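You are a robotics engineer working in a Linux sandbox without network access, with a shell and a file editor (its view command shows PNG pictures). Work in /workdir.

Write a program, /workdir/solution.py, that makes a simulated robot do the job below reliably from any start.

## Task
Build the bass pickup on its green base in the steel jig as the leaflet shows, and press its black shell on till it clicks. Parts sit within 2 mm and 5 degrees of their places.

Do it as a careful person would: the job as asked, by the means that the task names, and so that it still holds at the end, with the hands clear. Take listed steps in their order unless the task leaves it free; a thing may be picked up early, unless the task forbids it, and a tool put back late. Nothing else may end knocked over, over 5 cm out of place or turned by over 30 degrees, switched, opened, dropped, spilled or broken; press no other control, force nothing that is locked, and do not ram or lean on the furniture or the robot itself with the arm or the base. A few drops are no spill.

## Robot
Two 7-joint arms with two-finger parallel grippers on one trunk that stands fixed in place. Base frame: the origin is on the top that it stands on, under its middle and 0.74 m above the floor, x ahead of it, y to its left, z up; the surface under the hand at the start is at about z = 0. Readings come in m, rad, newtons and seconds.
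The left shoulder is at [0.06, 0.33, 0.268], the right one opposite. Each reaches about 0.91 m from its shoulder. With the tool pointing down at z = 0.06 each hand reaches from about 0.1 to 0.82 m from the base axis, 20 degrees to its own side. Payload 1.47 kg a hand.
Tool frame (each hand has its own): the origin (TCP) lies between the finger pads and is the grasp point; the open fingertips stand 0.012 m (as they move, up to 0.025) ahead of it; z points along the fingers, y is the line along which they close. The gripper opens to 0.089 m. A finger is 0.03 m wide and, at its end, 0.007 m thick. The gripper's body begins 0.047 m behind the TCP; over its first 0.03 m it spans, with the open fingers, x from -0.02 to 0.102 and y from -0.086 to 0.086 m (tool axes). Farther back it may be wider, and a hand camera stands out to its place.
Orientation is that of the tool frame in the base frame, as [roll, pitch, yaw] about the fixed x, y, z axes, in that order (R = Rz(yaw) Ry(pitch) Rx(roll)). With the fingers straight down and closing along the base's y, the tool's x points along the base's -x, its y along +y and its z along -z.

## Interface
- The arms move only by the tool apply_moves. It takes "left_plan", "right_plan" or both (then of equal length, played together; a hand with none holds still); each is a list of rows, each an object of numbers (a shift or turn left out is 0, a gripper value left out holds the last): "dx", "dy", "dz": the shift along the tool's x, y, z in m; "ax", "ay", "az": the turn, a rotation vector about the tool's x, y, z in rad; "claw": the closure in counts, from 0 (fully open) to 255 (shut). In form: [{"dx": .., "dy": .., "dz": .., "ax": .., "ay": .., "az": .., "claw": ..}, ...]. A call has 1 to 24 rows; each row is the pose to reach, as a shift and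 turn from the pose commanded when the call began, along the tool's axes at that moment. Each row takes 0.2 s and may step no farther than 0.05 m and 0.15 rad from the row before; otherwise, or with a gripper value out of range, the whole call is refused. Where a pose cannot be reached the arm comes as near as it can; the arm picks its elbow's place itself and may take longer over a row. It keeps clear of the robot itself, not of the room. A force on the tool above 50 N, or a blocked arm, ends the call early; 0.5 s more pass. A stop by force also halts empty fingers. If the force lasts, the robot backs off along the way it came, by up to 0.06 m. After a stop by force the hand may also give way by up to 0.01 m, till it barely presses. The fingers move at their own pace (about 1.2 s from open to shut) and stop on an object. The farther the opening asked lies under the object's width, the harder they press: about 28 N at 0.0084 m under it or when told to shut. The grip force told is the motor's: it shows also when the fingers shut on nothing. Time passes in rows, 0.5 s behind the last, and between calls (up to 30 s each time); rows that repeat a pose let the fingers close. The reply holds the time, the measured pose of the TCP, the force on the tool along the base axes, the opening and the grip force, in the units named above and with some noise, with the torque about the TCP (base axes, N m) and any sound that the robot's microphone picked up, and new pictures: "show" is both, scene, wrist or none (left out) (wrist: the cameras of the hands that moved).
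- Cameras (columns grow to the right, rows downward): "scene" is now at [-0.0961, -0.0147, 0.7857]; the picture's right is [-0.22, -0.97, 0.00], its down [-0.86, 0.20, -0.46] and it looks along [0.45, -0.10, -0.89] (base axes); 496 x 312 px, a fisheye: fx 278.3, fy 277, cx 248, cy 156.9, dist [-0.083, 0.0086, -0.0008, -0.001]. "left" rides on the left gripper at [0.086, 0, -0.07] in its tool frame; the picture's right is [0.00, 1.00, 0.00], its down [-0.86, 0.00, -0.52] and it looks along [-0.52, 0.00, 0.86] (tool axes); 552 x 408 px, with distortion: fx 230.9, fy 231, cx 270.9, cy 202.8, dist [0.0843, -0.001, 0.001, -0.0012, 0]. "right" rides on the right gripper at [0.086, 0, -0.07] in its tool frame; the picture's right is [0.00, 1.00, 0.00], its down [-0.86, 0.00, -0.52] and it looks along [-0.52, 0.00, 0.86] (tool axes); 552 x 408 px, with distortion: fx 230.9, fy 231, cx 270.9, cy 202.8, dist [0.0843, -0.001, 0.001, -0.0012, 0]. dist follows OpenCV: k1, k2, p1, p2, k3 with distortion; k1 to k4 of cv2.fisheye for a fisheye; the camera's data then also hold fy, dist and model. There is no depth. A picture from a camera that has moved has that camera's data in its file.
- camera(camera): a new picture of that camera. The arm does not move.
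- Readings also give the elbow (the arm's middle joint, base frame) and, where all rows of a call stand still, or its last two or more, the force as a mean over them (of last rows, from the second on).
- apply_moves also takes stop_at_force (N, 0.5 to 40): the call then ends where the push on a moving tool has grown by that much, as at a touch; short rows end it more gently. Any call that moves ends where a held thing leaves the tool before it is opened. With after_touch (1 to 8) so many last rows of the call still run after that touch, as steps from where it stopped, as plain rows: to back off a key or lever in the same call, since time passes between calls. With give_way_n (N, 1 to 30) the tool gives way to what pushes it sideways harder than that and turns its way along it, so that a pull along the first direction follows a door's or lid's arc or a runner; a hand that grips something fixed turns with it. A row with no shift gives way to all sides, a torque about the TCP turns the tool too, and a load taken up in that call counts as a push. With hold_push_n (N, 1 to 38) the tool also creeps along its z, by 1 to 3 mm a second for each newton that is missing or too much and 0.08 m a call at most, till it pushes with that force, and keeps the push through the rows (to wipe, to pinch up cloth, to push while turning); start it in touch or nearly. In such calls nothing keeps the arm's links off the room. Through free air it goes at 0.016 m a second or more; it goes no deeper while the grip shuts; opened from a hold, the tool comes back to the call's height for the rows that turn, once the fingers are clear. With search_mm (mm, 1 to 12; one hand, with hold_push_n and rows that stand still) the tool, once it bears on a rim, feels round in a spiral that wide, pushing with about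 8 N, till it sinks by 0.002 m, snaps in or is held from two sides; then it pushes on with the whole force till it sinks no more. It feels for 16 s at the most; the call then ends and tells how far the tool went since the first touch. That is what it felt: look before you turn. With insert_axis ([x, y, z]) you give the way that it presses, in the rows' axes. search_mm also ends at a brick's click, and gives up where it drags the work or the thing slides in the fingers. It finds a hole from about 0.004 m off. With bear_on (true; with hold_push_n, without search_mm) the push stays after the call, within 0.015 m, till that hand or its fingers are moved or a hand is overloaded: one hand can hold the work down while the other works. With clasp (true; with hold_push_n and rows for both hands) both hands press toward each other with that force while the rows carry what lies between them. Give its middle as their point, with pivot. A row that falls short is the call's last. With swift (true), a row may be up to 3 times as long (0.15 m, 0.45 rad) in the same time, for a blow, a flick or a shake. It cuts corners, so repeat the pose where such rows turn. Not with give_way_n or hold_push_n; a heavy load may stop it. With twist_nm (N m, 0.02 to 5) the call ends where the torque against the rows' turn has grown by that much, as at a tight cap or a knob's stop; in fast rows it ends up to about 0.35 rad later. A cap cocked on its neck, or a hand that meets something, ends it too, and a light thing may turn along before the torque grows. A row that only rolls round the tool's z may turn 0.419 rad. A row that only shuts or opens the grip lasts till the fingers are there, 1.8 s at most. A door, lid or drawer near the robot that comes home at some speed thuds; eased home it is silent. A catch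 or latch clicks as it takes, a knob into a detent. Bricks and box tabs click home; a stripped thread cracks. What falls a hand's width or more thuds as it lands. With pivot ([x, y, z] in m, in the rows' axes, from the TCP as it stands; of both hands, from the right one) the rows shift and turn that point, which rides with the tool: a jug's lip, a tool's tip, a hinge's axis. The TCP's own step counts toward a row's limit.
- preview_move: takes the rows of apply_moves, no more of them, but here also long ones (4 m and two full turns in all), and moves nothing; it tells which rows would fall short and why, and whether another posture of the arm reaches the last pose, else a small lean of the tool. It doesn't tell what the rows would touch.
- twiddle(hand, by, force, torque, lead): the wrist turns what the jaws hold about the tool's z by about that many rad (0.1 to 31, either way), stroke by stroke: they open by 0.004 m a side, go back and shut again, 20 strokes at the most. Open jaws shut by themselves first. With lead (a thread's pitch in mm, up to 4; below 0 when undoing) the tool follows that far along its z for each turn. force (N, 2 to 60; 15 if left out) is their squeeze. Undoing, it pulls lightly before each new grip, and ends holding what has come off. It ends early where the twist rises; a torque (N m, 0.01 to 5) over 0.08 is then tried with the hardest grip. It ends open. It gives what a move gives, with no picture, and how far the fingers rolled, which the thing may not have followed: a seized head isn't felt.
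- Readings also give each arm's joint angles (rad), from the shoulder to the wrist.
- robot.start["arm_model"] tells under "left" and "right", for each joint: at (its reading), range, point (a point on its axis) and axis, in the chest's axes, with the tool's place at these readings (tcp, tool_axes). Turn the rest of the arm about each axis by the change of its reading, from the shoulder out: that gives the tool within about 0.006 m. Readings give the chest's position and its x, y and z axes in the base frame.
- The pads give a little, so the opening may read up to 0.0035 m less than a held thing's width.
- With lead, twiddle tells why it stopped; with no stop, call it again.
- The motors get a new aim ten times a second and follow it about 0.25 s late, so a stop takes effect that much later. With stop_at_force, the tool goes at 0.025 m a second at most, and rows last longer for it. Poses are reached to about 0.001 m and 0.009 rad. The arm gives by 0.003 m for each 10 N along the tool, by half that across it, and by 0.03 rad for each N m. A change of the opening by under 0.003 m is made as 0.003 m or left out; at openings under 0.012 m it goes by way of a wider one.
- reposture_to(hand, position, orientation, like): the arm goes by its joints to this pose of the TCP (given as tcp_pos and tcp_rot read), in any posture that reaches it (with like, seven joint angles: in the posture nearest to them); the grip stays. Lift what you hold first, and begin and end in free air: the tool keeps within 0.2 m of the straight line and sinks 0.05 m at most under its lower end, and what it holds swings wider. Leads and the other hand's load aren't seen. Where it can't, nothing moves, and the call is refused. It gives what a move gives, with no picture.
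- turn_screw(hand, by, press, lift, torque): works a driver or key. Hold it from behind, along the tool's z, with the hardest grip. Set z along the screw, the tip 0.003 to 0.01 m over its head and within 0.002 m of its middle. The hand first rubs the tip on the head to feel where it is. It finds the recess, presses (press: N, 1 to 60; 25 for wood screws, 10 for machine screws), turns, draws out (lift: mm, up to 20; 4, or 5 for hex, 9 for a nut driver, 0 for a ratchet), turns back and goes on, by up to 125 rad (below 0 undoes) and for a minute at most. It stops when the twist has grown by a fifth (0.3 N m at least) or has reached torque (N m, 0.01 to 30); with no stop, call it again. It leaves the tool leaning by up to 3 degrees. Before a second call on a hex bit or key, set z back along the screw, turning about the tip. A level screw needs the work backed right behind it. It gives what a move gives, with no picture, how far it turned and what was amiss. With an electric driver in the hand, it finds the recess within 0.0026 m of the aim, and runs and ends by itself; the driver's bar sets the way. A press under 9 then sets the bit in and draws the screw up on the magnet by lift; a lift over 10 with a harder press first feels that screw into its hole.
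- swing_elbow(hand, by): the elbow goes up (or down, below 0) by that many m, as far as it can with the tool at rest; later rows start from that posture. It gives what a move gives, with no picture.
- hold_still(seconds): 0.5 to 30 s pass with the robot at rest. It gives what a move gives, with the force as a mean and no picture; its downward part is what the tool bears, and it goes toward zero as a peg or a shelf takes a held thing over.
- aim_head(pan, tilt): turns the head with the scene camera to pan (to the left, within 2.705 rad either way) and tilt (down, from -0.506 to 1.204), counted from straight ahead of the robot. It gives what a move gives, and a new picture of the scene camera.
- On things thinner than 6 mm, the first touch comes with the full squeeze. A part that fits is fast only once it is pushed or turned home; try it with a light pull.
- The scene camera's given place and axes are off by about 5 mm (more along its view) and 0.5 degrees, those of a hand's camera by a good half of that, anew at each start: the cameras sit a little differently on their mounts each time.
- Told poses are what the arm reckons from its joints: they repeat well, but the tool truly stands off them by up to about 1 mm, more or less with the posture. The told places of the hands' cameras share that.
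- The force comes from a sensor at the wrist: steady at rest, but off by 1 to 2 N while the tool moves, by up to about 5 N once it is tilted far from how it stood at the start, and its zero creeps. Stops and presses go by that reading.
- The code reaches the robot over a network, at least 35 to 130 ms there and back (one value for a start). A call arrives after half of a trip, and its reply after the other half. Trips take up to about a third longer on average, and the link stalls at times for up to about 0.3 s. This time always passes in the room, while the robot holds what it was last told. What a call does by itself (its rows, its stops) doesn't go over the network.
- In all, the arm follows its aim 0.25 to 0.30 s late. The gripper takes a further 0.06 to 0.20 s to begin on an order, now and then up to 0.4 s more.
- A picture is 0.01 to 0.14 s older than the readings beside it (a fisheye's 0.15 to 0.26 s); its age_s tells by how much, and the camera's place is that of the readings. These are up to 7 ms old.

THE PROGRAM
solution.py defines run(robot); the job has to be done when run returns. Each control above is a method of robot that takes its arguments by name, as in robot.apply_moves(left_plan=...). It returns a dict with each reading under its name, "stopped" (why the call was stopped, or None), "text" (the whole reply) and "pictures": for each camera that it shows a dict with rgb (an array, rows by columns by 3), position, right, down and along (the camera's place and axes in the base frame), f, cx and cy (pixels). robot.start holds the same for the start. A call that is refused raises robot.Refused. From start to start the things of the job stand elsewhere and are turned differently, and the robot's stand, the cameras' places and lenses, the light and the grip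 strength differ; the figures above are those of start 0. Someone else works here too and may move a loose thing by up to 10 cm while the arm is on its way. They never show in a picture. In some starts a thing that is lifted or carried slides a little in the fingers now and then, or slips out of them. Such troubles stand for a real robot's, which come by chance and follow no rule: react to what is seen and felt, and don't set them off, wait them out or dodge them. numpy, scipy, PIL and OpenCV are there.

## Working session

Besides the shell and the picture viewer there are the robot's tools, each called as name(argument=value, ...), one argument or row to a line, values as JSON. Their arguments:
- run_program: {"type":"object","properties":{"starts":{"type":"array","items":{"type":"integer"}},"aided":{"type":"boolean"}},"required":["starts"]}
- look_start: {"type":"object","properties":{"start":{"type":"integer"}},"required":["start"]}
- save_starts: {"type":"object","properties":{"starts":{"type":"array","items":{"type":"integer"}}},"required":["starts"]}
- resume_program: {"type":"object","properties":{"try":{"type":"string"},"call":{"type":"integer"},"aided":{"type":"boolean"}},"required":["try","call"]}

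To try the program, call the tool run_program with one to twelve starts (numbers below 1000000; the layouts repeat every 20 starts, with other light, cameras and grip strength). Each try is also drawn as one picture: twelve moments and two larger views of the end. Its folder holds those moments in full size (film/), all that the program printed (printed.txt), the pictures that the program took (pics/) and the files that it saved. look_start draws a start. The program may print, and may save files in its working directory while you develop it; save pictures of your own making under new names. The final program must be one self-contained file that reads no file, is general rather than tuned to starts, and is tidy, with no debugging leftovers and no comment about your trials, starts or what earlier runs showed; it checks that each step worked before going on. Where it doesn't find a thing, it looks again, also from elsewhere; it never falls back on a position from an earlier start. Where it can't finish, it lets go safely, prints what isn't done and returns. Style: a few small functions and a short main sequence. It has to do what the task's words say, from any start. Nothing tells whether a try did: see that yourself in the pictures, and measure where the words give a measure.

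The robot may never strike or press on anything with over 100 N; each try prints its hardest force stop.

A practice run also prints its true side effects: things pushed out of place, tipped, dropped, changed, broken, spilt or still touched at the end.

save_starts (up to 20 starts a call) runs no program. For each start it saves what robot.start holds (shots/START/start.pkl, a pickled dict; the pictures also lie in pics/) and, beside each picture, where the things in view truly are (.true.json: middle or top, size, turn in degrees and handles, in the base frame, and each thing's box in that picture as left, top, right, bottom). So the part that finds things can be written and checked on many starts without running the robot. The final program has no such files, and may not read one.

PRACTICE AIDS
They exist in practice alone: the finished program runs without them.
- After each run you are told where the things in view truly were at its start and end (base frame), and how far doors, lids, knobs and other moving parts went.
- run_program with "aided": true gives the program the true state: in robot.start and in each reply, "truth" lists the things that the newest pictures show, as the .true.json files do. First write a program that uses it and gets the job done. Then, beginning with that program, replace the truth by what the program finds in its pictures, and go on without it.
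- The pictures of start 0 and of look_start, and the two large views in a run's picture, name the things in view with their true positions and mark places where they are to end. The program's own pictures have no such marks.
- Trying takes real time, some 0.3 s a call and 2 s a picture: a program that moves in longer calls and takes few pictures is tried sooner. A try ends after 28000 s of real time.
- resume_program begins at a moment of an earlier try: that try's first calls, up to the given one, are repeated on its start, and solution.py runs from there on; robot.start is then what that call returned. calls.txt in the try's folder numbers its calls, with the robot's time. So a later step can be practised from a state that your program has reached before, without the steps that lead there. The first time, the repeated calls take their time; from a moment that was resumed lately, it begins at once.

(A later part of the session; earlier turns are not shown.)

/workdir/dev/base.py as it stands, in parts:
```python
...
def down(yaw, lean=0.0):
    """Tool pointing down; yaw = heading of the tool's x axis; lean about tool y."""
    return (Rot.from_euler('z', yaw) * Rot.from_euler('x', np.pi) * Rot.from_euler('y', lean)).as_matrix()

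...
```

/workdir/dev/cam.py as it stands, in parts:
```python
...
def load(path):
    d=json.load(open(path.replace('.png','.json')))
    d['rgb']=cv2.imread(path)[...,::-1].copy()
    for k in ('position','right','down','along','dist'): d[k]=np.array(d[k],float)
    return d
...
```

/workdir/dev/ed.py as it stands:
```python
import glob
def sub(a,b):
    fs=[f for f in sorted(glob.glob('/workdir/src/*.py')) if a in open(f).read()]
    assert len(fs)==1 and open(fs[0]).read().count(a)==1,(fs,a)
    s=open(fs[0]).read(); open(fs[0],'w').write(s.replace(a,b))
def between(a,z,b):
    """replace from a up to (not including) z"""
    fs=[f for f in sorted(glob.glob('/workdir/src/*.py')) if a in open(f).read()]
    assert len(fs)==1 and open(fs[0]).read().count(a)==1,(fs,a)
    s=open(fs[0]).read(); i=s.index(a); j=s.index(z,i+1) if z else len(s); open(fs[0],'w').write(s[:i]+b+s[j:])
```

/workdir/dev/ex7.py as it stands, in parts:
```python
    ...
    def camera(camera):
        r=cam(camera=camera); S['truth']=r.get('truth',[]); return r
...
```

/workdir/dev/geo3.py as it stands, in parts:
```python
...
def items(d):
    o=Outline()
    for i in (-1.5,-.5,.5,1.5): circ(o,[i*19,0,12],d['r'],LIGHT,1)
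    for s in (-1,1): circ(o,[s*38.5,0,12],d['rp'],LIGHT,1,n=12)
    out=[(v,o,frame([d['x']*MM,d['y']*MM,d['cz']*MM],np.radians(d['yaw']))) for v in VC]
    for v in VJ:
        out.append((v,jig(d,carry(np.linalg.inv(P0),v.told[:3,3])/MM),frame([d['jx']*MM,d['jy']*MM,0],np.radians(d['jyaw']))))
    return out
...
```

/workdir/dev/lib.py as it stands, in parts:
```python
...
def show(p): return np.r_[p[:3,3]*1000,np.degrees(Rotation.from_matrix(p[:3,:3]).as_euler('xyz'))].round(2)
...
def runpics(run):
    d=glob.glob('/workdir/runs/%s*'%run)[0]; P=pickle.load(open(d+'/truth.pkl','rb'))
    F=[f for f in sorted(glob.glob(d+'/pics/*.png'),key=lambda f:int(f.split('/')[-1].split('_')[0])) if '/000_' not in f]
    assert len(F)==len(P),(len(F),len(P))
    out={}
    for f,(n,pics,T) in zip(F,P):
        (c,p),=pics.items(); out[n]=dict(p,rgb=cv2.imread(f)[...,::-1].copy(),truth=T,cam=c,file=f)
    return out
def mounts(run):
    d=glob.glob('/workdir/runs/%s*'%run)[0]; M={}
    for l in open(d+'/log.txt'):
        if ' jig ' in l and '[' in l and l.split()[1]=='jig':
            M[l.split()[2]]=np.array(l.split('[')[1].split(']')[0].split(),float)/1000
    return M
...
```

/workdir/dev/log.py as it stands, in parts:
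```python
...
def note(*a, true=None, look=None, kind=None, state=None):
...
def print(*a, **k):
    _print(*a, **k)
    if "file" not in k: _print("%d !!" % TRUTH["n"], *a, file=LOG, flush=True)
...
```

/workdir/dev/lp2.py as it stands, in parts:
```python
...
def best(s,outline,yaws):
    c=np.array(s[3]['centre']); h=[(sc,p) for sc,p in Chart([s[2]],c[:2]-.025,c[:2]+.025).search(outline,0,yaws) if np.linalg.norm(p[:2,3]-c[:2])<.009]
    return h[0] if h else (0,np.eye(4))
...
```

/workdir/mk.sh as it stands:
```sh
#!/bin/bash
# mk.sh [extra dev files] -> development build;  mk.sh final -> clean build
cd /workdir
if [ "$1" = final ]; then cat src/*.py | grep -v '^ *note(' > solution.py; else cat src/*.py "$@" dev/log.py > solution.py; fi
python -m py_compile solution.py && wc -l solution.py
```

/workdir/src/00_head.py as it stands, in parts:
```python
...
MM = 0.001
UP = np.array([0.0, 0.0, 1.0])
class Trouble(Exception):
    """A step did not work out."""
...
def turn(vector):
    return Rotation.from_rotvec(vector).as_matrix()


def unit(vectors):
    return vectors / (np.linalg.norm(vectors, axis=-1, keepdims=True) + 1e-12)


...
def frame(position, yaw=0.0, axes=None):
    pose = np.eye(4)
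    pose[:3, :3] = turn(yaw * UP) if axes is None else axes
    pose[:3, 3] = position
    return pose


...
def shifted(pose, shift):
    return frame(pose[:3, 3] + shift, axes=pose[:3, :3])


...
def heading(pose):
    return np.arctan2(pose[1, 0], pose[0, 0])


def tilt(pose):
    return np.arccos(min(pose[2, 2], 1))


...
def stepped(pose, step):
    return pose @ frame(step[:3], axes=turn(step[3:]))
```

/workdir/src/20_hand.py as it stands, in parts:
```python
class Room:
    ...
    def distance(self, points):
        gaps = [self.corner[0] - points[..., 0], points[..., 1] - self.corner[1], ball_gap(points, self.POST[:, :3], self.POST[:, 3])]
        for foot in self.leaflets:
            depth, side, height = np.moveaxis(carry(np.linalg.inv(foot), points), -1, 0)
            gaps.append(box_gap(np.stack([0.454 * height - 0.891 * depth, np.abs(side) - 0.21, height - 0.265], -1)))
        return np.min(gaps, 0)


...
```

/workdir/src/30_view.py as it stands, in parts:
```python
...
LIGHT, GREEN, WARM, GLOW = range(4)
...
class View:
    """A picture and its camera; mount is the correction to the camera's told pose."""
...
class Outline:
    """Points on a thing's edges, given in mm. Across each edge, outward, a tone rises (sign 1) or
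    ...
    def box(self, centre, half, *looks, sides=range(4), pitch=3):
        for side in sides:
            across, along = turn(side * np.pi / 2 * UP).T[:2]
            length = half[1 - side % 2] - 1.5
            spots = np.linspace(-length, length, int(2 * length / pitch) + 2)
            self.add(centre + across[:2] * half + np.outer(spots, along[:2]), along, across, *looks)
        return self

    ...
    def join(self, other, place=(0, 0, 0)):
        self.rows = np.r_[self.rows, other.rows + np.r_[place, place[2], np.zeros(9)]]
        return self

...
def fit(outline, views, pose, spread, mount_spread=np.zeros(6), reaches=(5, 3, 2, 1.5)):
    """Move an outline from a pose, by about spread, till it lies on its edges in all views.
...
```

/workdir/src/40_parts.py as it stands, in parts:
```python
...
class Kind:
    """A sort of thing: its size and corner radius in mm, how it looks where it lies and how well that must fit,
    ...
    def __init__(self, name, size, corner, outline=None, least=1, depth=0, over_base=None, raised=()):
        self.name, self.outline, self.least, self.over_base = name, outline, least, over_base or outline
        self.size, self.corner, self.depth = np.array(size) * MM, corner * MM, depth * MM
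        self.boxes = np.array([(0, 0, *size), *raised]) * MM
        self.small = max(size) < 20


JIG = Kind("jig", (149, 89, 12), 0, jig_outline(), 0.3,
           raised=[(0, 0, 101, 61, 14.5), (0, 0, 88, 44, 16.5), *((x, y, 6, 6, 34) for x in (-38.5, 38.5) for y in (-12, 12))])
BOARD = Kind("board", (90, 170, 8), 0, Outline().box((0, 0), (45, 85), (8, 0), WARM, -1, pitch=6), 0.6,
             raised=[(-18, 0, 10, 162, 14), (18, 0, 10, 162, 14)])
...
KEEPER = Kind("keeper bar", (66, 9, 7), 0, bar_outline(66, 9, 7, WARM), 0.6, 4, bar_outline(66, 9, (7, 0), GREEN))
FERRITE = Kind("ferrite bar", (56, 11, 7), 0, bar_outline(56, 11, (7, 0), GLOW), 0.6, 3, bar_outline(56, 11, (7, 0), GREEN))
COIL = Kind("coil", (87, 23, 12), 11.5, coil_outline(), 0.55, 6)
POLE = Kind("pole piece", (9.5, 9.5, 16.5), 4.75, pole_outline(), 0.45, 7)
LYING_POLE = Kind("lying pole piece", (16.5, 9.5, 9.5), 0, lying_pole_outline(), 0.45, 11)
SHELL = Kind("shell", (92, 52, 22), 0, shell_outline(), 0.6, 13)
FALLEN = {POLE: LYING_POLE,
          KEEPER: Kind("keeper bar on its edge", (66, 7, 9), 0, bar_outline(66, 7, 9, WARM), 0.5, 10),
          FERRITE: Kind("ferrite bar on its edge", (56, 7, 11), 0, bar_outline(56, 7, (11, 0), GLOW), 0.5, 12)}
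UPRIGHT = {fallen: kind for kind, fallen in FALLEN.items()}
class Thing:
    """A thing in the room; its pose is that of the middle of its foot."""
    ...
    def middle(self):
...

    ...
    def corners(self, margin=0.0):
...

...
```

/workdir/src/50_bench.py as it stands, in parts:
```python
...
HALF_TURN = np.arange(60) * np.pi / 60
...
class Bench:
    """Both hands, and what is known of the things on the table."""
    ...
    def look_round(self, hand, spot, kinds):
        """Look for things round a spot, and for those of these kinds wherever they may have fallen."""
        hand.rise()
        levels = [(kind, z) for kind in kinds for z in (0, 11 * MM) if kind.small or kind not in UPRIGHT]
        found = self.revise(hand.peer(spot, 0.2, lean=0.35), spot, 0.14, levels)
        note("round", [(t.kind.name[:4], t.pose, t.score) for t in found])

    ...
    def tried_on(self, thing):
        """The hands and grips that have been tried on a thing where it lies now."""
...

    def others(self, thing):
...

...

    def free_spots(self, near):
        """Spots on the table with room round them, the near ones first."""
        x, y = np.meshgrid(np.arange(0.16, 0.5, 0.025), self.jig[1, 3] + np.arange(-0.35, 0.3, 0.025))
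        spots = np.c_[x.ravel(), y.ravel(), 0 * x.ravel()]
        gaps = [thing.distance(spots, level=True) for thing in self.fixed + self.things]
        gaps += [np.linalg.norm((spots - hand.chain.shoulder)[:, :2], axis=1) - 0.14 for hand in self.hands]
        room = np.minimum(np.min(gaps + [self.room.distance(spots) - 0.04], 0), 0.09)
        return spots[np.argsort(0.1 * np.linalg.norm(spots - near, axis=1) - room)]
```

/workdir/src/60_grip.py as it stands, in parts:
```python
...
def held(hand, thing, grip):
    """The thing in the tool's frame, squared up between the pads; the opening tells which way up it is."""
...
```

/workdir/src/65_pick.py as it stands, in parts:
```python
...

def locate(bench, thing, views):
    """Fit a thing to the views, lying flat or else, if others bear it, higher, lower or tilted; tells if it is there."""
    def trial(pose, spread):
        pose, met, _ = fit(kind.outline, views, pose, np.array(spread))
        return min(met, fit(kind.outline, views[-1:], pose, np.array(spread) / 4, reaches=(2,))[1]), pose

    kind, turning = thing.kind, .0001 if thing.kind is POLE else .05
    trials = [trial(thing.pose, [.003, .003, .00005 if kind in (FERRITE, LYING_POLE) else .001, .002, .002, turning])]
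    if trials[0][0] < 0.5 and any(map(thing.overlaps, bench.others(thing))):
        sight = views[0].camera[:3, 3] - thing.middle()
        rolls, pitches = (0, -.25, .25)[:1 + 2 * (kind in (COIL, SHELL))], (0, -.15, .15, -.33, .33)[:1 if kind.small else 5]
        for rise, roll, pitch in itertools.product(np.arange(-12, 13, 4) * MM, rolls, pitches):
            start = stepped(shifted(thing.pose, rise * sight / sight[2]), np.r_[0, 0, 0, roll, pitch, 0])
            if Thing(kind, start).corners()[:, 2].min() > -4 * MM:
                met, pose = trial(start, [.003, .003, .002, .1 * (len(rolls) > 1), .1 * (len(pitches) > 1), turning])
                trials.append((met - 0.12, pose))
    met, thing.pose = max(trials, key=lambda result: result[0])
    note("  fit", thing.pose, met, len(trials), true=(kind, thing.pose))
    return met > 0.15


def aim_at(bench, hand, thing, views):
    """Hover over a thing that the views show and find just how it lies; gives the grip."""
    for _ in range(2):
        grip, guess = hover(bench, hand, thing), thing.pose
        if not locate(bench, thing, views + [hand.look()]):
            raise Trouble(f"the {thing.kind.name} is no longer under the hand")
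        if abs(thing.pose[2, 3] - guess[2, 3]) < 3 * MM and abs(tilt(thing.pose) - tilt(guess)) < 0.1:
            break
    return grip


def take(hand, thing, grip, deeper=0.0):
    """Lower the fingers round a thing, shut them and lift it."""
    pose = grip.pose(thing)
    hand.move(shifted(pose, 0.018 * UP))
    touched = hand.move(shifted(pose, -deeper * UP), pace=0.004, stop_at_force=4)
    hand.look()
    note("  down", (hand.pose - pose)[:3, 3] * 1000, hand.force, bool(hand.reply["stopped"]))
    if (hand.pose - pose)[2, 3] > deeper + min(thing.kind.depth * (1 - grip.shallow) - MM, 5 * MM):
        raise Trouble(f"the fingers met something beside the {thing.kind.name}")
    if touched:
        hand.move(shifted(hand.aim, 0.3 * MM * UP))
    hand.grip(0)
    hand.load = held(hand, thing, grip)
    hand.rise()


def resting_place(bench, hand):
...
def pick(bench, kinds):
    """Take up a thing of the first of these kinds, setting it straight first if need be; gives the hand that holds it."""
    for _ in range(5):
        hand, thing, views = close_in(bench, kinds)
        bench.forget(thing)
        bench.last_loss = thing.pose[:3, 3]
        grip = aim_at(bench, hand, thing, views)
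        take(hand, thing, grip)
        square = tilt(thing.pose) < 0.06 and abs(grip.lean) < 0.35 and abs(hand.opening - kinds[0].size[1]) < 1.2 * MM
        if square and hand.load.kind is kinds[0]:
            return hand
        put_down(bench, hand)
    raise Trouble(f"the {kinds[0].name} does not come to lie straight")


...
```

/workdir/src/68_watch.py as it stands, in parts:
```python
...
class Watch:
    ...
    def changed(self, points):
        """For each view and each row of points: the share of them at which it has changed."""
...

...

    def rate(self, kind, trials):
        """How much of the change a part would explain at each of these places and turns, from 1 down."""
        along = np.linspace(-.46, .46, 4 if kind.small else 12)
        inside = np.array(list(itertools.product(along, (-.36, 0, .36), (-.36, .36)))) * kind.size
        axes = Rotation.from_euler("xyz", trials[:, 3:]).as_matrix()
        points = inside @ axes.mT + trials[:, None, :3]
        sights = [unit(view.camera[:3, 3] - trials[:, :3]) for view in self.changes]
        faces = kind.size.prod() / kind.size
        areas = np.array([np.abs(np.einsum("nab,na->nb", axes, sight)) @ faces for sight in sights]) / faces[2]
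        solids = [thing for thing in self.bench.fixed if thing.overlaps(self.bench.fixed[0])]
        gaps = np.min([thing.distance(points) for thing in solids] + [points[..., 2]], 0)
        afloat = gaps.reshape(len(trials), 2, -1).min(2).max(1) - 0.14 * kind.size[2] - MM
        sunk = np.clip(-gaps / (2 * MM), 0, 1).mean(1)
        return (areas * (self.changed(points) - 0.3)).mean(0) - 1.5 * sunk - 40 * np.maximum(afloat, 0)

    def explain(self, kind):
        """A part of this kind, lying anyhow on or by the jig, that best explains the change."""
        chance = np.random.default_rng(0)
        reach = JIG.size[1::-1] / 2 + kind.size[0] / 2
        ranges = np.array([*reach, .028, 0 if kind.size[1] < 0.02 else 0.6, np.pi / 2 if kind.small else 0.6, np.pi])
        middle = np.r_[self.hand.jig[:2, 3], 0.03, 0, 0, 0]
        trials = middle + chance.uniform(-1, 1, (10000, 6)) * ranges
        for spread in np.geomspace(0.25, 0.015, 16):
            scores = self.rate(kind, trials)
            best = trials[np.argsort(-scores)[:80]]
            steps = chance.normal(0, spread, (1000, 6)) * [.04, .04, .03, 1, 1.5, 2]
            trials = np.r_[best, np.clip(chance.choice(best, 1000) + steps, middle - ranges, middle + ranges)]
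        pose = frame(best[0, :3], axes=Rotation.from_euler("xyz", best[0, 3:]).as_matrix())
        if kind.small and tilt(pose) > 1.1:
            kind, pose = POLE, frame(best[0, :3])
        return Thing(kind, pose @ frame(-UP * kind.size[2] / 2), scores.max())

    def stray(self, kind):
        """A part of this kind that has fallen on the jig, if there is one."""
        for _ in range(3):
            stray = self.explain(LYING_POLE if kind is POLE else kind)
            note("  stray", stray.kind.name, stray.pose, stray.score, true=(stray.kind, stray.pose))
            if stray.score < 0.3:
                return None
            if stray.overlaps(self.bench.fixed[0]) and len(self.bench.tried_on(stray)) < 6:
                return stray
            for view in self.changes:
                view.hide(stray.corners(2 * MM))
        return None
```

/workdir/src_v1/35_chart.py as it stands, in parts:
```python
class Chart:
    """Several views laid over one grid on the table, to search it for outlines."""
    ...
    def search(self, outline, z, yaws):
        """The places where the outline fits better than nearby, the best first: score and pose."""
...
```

```bash
cd /workdir/dev; cat > e1.py <<'E'
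from ed import *
sub('''BOARD = Kind("board", (90, 170, 8), 0, Outline().box((0, 0), (45, 85), (8, 0), WARM, -1, pitch=6), 0.6,''',
    '''BOARD = Kind("board", (90, 170, 6.5), 0, Outline().box((0, 0), (45, 85), (7, 0), WARM, -1, pitch=6), 0.6,''')
sub('''        """Look for things round a spot, and for those of these kinds wherever they may have fallen."""
        hand.rise()
        levels = [(kind, z) for kind in kinds for z in (0, 11 * MM) if kind.small or kind not in UPRIGHT]
''','''        """Look for things round a spot, and for those of these kinds wherever they may have fallen.
        A keeper bar on its edge passes for one that lies flat."""
        hand.rise()
        levels = [(kind, z) for kind in kinds for z in (0, 7 * MM) if kind is not FALLEN[KEEPER]]
''')
sub('''    def free_spots(self, near):''','''    def strain(self, kind, middles, axes):
        """For each of these places of a part: how far it is from resting on the table and the fixed things, from 0 up."""
        points = kind.inside @ axes.mT + middles[:, None]
        solids = [thing for thing in self.fixed if thing.distance(middles, level=True).min() < 0.05]
        gaps = np.min([thing.distance(points) for thing in solids] + [points[..., 2]], 0)
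        afloat = gaps.reshape(len(middles), 2, -1).min(2).max(1) - 0.14 * kind.size[2] - MM
        return 1.5 * np.clip(-gaps / (2 * MM), 0, 1).mean(1) + 40 * np.maximum(afloat, 0)

    def free_spots(self, near):''')
sub('''        self.small = max(size) < 20
''','''        self.small = max(size) < 20
        along = np.linspace(-.46, .46, 4 if self.small else 12)
        self.inside = np.array(list(itertools.product(along, (-.36, 0, .36), (-.36, .36)))) * self.size
''')
between('''    def rate(self, kind, trials):''','''    def explain(self, kind):''','''    def rate(self, kind, trials):
        """How much of the change a part would explain at each of these places and turns, from 1 down.
        Of a standing pole piece only the top shows, as its side mirrors what is round it."""
        middles, axes = trials[:, :3], Rotation.from_euler("xyz", trials[:, 3:]).as_matrix()
        sights = [unit(view.camera[:3, 3] - middles) for view in self.changes]
        faces, shown = kind.size.prod() / kind.size, kind.inside
        areas = np.array([np.abs(np.einsum("nab,na->nb", axes, sight)) @ faces for sight in sights]) / faces[2]
        if kind is POLE:
            areas, shown = 0.7, shown * [0.8, 0.9, 0] + UP * kind.size[2] / 2
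        gain = areas * (self.changed(shown @ axes.mT + middles[:, None]) - 0.3)
        return gain.mean(0) - self.bench.strain(kind, middles, axes)

''')
sub('''        ranges = np.array([*reach, .028, 0 if kind.size[1] < 0.02 else 0.6, np.pi / 2 if kind.small else 0.6, np.pi])
''','''        ranges = np.array([*reach, .028, 0.8 * (kind in (COIL, SHELL)), {POLE: 0, LYING_POLE: 1.2}.get(kind, 0.6), np.pi])
''')
sub('''        if kind.small and tilt(pose) > 1.1:
            kind, pose = POLE, frame(best[0, :3])
''','')
sub('''            stray = self.explain(LYING_POLE if kind is POLE else kind)
''','''            stray = max(map(self.explain, (POLE, LYING_POLE) if kind is POLE else [kind]), key=lambda thing: thing.score)
''')
sub('''            if stray.score < 0.3:''','''            if stray.score < (0.2 if kind is POLE else 0.3):''')
between('''def locate(bench, thing, views):''','''def aim_at(''','''def locate(bench, thing, views):
    """Fit a thing to the views, lying flat or else, if others bear it, higher, lower or tilted; tells if it is there."""
    def trial(pose, spread):
        pose, met, _ = fit(kind.outline, views, pose, np.array(spread))
        met = min(met, fit(kind.outline, views[-1:], pose, np.array(spread) / 4, reaches=(2,))[1])
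        return met - bench.strain(kind, Thing(kind, pose).middle()[None], pose[None, :3, :3])[0], met, pose

    kind, turning = thing.kind, .0001 if thing.kind is POLE else .05
    trials = [trial(thing.pose, [.003, .003, .00005 if kind in (FERRITE, LYING_POLE) else .001, .002, .002, turning])]
    if (trials[0][0] < 0.5 or len(bench.tried_on(thing)) > 1) and any(map(thing.overlaps, bench.others(thing))):
        sight = views[0].camera[:3, 3] - thing.middle()
        rolls, pitches = (0, -.25, .25)[:1 + 2 * (kind in (COIL, SHELL))], (0, -.15, .15, -.33, .33)[:1 if kind.small else 5]
        for rise, roll, pitch in itertools.product(np.arange(-12, 13, 4) * MM, rolls, pitches):
            start = stepped(shifted(thing.pose, rise * sight / sight[2]), np.r_[0, 0, 0, roll, pitch, 0])
            if Thing(kind, start).corners()[:, 2].min() > -4 * MM:
                score, met, pose = trial(start, [.003, .003, .002, .1 * (len(rolls) > 1), .1 * (len(pitches) > 1), turning])
                trials.append((score - 0.08, met, pose))
    _, met, thing.pose = max(trials, key=lambda result: result[0])
    note("  fit", thing.pose, met, len(trials), true=(kind, thing.pose))
    return met > 0.15


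''')
sub('''    hand.grip(0)
    hand.load = held(hand, thing, grip)
''','''    hand.grip(0)
    if hand.opening < 5 * MM:
        raise Trouble(f"the fingers missed the {thing.kind.name}")
    hand.load = held(hand, thing, grip)
''')
sub('''        grip = aim_at(bench, hand, thing, views)
        take(hand, thing, grip)
        square = tilt(thing.pose) < 0.06 and abs(grip.lean) < 0.35 and abs(hand.opening - kinds[0].size[1]) < 1.2 * MM
        if square and hand.load.kind is kinds[0]:
''','''        deeper = 3 * MM * min(len(bench.tried_on(thing)), 3) * (thing.pose[2, 3] > 3 * MM)
        grip = aim_at(bench, hand, thing, views)
        take(hand, thing, grip, deeper)
        square = tilt(thing.pose) < 0.06 and abs(grip.lean) < 0.35 and abs(hand.opening - kinds[0].size[1]) < 1.2 * MM
        if square and not deeper and hand.load.kind is kinds[0]:
''')
E
python e1.py
sed -i 's/w.bench=types.SimpleNamespace(fixed=c\[.fixed.\],tried_on=lambda t:\[\])/w.bench=Bench.__new__(Bench); w.bench.fixed=c["fixed"]; w.bench.tries=[]/' st2.py
python st2.py 029_start10 029_start4 029_start6 029_start16 029_start14 | cut -c1-150; python st2.py 027_start6 | grep pole | head -24 | cut -c1-150
```

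```text
029_start10 355 lying pole piece [-53.  77.   9.   0. -46. -66.] score -0.06 no err [-44.3 -15.9  -1.1] yaw -26 tilt 0 2.1s
029_start10 567 pole piece [   3.  -12.   40.    0.    0. -180.] score 0.39 YES err [-1.1  0.5  1.9] yaw 5 tilt 0 2.6s
029_start4 85 keeper bar [ 31. 107.   7.   0.  -5. -95.] score 0.30 YES err [-11.3   1.   -0.4] yaw -2 tilt 6 2.3s
029_start4 331 lying pole piece [-53.  45.  15.   0. -69. -51.] score 0.08 no err [-47.6  22.  -10.7] yaw 51 tilt 90 1.7s
029_start4 439 pole piece [-49.  69.  21.   0.   0.  92.] score 0.10 no err [-171.1  -89.7  -13.3] yaw -51 tilt 0 1.7s
029_start4 504 lying pole piece [-53. -78.  10.   0. -45.  67.] score -0.06 no err [ 19.1 -98.2  -1.9] yaw -26 tilt 0 1.7s
029_start4 623 lying pole piece [ -53.  -81.    8.    0.   45. -113.] score -0.06 no err [  1.6 -82.7  -3.6] yaw 39 tilt 90 1.7s
029_start4 828 pole piece [-49. -12.  20.   0.   0.  91.] score 0.02 no err [ -2.3  22.4 -14.9] yaw -82 tilt 90 2.1s
029_start4 923 shell [ 79.  -2.  12. -11.  -2.  91.] score 0.73 no 5.8s
029_start4 1033 shell [ 79.  -3.  12. -13.   0.  90.] score 0.73 no err [-20.8 208.9  -1. ] yaw 0 tilt 180 5.9s
029_start4 1361 shell [79. -4. 13. -8. -2. 91.] score 0.73 no err [-15.2 208.6  -2.1] yaw -1 tilt 180 6.2s
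029_start6 93 keeper bar [ -78. -102.    3.    0.   -2.   77.] score -0.01 no 1.9s
029_start6 126 keeper bar [-62.   1.   3.   0.  -0. -96.] score 0.74 no err [-0.2  0.3 -0.4] yaw -0 tilt 0 3.7s
029_start6 244 ferrite bar [-72. 102.   3.   0.   4. 115.] score -0.03 no 2.3s
029_start6 318 coil [ -88. -108.   10.   46.   -3.   67.] score -0.00 no err [24.6 28.2 -5. ] yaw -12 tilt 0 2.1s
029_start6 666 shell [ 24.   1.  41. -11.   1. -87.] score 0.68 YES err [ 0.5 -0.7 -9.2] yaw -3 tilt 26 3.8s
029_start6 690 shell [43.  0. 28. -7. -1. 91.] score 0.70 YES err [ 1.2 -3.8 -2.7] yaw -1 tilt 42 3.8s
029_start6 714 shell [ 74. -15.  11.  -7.   1.  86.] score 0.75 no err [2.2 3.6 4.7] yaw -1 tilt 15 6.3s
029_start16 80 keeper bar [-33.   8.  18.   0.   4. 132.] score 0.64 YES err [ 2.4 -0.1 -0.8] yaw -1 tilt 13 1.8s
029_start16 101 keeper bar [ -50.  -26.   15.    0.   25. -179.] score 0.10 no 1.5s
029_start16 197 ferrite bar [-48. 101.  10.  -0.  14.  86.] score 0.01 no err [ 24.2 -19.4  -6.4] yaw -86 tilt 0 1.8s
029_start16 538 pole piece [-43. -79.  21.   0.   0.  -1.] score 0.04 no err [-10.5 -29.8 -16.8] yaw -49 tilt 90 1.7s
029_start16 644 lying pole piece [ -50.  -81.    9.    0.   46. -111.] score -0.06 no err [-109.4  124.2   -1.5] yaw 86 tilt 0 1.8s
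029_start16 740 shell [ -90. -114.   22.   46.    4. -115.] score -0.00 no 2.9s
029_start14 130 keeper bar [ 61.  40.  11.   0.  12. -19.] score 0.57 YES err [0.9 0.1 1.1] yaw -0 tilt 14 2.0s
029_start14 151 keeper bar [ 69.  42.   4.   0.   4. -70.] score 0.68 no err [-0.6 -0.1 -0.3] yaw -0 tilt 0 3.7s
029_start14 216 ferrite bar [  9.  99.   2.   0.   0. -12.] score 0.29 no err [ 2.1 -3.2  2.4] yaw -3 tilt 90 2.4s
027_start6 519 pole piece [ 49. -78.  21.   0.   0.  66.] score -0.04 no err [ 64.2   3.6 -14.3] yaw -42 tilt 0 1.7s
027_start6 577 pole piece [ -2.   8.  41.   0.   0. -21.] score 0.43 YES err [-0.5 -0.3 -0.2] yaw -82 tilt 0 1.9s
027_start6 613 pole piece [ 2.  8. 41.  0.  0.  7.] score 0.44 YES err [-1.2 -0.1 -0.3] yaw 69 tilt 0 1.9s
027_start6 656 pole piece [  5.   9.  41.   0.   0. 163.] score 0.44 YES err [ 0.2  0.7 -0.2] yaw -87 tilt 0 1.9s
027_start6 692 pole piece [ 6. 10. 41.  0.  0. 28.] score 0.45 YES err [-1.3  0.4 -0.5] yaw 44 tilt 0 1.8s
027_start6 806 pole piece [-47.  79.  22.   0.   0.  40.] score 0.13 no 1.7s
027_start6 882 lying pole piece [-53.  79.   7.   0. -46. -68.] score -0.06 no err [ 68.6 107.6  -3.1] yaw -2 tilt 90 1.7s
027_start6 1219 lying pole piece [ -50.  -82.    8.    0.   46. -110.] score -0.06 no err [-173.    66.9   -4.8] yaw 40 tilt 90 1.7s
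027_start6 1451 pole piece [-17. -38.  40.   0.   0. -48.] score 0.42 YES err [-0.9 -0.6  0.3] yaw -86 tilt 180 2.1s
027_start6 1484 lying pole piece [-53.  79.   7.   0.  46. 113.] score -0.06 no err [-13.3  34.2  -3.8] yaw -76 tilt 90 1.8s
027_start6 1598 lying pole piece [-52. -80.   8.   0. -46.  69.] score -0.06 no err [172.1 -66.3  -4.7] yaw 41 tilt 90 2.0s
027_start6 1774 lying pole piece [-51.  82.   8.  -0.  46. 112.] score -0.06 no 1.9s
```

```bash
cd /workdir/dev; cat > lo.py <<'E'
from lib import *
import lib,re
KINDS={k.name:k for k in list(globals().values()) if isinstance(k,Kind)}
NAMES = {"keeper bar": "keeper", "ferrite bar": "ferrite", "coil": "coil", "shell": "shell"}
for run in sys.argv[1:]:
    d=glob.glob('/workdir/runs/%s*'%run)[0]; P=runpics(run); M=mounts(run); picks=[]
    for l in open(d+'/log.txt'):
        w=l.split()
        if w[1]=='STEP': S=pickle.load(open(d+'/state_%s.pkl'%w[0],'rb')); tries=[]
        if w[1]=='pick':
            name,side=re.match(r'\d+ pick (.*) (left|right) <',l).groups(); v=np.array(l.split('<')[1].split('>')[0].replace('|',' ').split(),float)
            th=Thing(KINDS[name],frame(v[:3]*MM,axes=Rotation.from_euler('xyz',v[3:],degrees=True).as_matrix())); n0=int(w[0]); tries.append((copy.copy(th),0,0))
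        if w[1]=='fit' and name in NAMES:
            n=int(w[0]); first=max(k for k in P if k<=n0 and P[k]['cam']==side and k!=n)
            b=Bench.__new__(Bench); b.fixed=[Thing(KINDS[k],p,s) for k,p,s in S['fixed']]; b.things=[]; b.tries=tries
            views=[View(P[first],M[side],0.089),View(P[n],M[side],th.kind.size[1]+0.012)]
            got=[]; lib.note=lambda *a,**k: got.append(a); z0=th.pose[2,3]
            locate(b,th,views); T=[t for t in P[n]['truth'] if NAMES[name] in t['name']]
            if not T: continue
            t=min(T,key=lambda t:np.linalg.norm(t['centre']-th.middle())); e=(turn(heading(th.pose)*UP).T@(t['centre']-th.middle())*1000)
            if got[0][3]>1 or np.abs(e).max()>2 or got[0][2]<.55: print(run,n,name,'z0 %.0f'%(z0*1000),show(th.pose)[2:5].round(0),'met %.2f n %d'%got[0][2:4],'err',e.round(1),'tilt',t['tilt'])
E
python lo.py 029_start6 029_start9 029_start4 029_start14 029_start16 029_start10 027_start4 027_start5 027_start8 027_start9 027_start12 2>&1 | tail -40
cat > fe2.py <<'E'
from lib import *
for run in sys.argv[1:]:
    P=runpics(run); M=mounts(run)
    for n,p in P.items():
        for t in p['truth']:
            if 'ferrite' in t['name'] and t['foot_top_z'][0]<0.002 and p['cam']!='scene' and 0.13<p['position'][2]<0.25 and np.linalg.norm(np.array(p['position'][:2])-t['centre'][:2])<.15:
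                c=np.array(t['centre']); ch=Chart([View(p,M[p['cam']],0.089)],c[:2]-.06,c[:2]+.06); r=[]
                for k in (FERRITE,FALLEN[FERRITE]):
                    h=[(s,q) for s,q in ch.search(k.outline,0,HALF_TURN) if np.linalg.norm(q[:2,3]-c[:2])<.008]; r.append('%.2f'%h[0][0] if h else '-')
                print(t['tilt'],'/'.join(r),end=' | ')
    print()
E
python fe2.py 029_start9 029_start14 029_start6 029_start16 027_start4 027_start5 027_start8 027_start9 027_start12 | cut -c1-500
```

```text
029_start6 71 keeper bar z0 14 [14. -0.  0.] met 0.48 n 32 err [-1.4 -1.2  1. ] tilt 0
029_start6 76 keeper bar z0 25 [ 15.  -0. -13.] met 0.34 n 33 err [13.8 -0.8 -0.4] tilt 0
029_start6 146 keeper bar z0 0 [ 0. -0.  0.] met 0.46 n 1 err [-1.3  1.   0.2] tilt 0
029_start6 257 ferrite bar z0 11 [14. -0. -3.] met 0.93 n 30 err [-1.  -0.9  0.2] tilt 0
029_start6 727 shell z0 0 [1. 0. 0.] met 0.66 n 1 err [-0.4 -0.3  5. ] tilt 15
029_start9 130 keeper bar z0 11 [ 8.  0. -4.] met 0.80 n 30 err [ 0.5 -1.4 -1.3] tilt 0
029_start9 163 keeper bar z0 11 [6. 0. 0.] met 0.74 n 30 err [ 0.7 -1.3  1. ] tilt 0
029_start9 196 keeper bar z0 11 [ 8. -0. -4.] met 0.79 n 30 err [ 0.3 -1.5 -1.2] tilt 0
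029_start9 229 keeper bar z0 11 [ 6. -0.  0.] met 0.71 n 30 err [ 0.8 -1.4  0.7] tilt 0
029_start9 265 keeper bar z0 11 [ 5. -0. -0.] met 0.56 n 30 err [0.  0.8 1. ] tilt 0
029_start9 270 keeper bar z0 5 [ 6.  0. -0.] met 0.62 n 23 err [0.3 1.  0.9] tilt 0
029_start4 145 keeper bar z0 0 [ 4.  0. -6.] met 0.80 n 15 err [ 0.4 -1.  -0.8] tilt 6
029_start16 210 ferrite bar z0 0 [-0. -0.  0.] met 0.43 n 1 err [1.7 0.  0.5] tilt 0
027_start5 206 ferrite bar z0 14 [14. -0.  0.] met 0.85 n 34 err [-0.2 -0.9  0.5] tilt 0
027_start5 235 ferrite bar z0 14 [14. -0.  0.] met 0.55 n 34 err [-0.1 -0.8  0.5] tilt 0
027_start12 140 keeper bar z0 14 [14.  0. -0.] met 0.53 n 1 err [0.9 0.3 0.9] tilt 0
027_start12 323 ferrite bar z0 14 [13. -0. -0.] met 0.91 n 34 err [1.2 1.5 1.5] tilt 0
90 0.54/0.68 | 90 0.55/0.78 | 90 0.52/0.76 | 90 0.55/0.74 | 90 0.70/0.72 | 90 0.60/0.74 | 90 0.57/0.73 | 90 0.71/0.80 | 90 0.59/0.73 | 90 0.57/0.73 | 
90 0.48/0.63 | 90 0.69/0.79 | 90 0.71/0.68 | 90 0.60/0.73 | 90 0.61/0.76 | 90 0.56/0.76 | 90 0.54/0.74 | 90 0.64/0.70 | 90 0.55/0.75 | 90 0.55/0.74 | 90 0.61/0.71 | 90 0.52/0.76 | 90 -/- | 

0 0.68/0.61 | 0 0.72/0.51 | 
18 0.48/0.46 | 18 0.55/0.49 | 18 0.59/0.50 | 18 0.65/0.52 | 0 0.76/0.62 | 0 0.79/0.55 | 0 0.76/0.65 | 0 0.75/0.65 | 0 0.43/0.43 | 0 0.79/0.75 | 0 0.77/0.62 | 
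0 0.78/0.56 | 0 0.75/0.61 | 0 0.75/0.77 | 0 0.77/0.73 | 0 0.73/0.67 | 0 0.30/0.27 | 


0 0.78/0.58 | 0 0.72/0.61 | 0 0.67/0.66 | 0 0.76/0.77 | 0 0.73/0.63 | 0 0.75/0.67 | 
```

```bash
cd /workdir; ./mk.sh
```

```text
1510 solution.py
```

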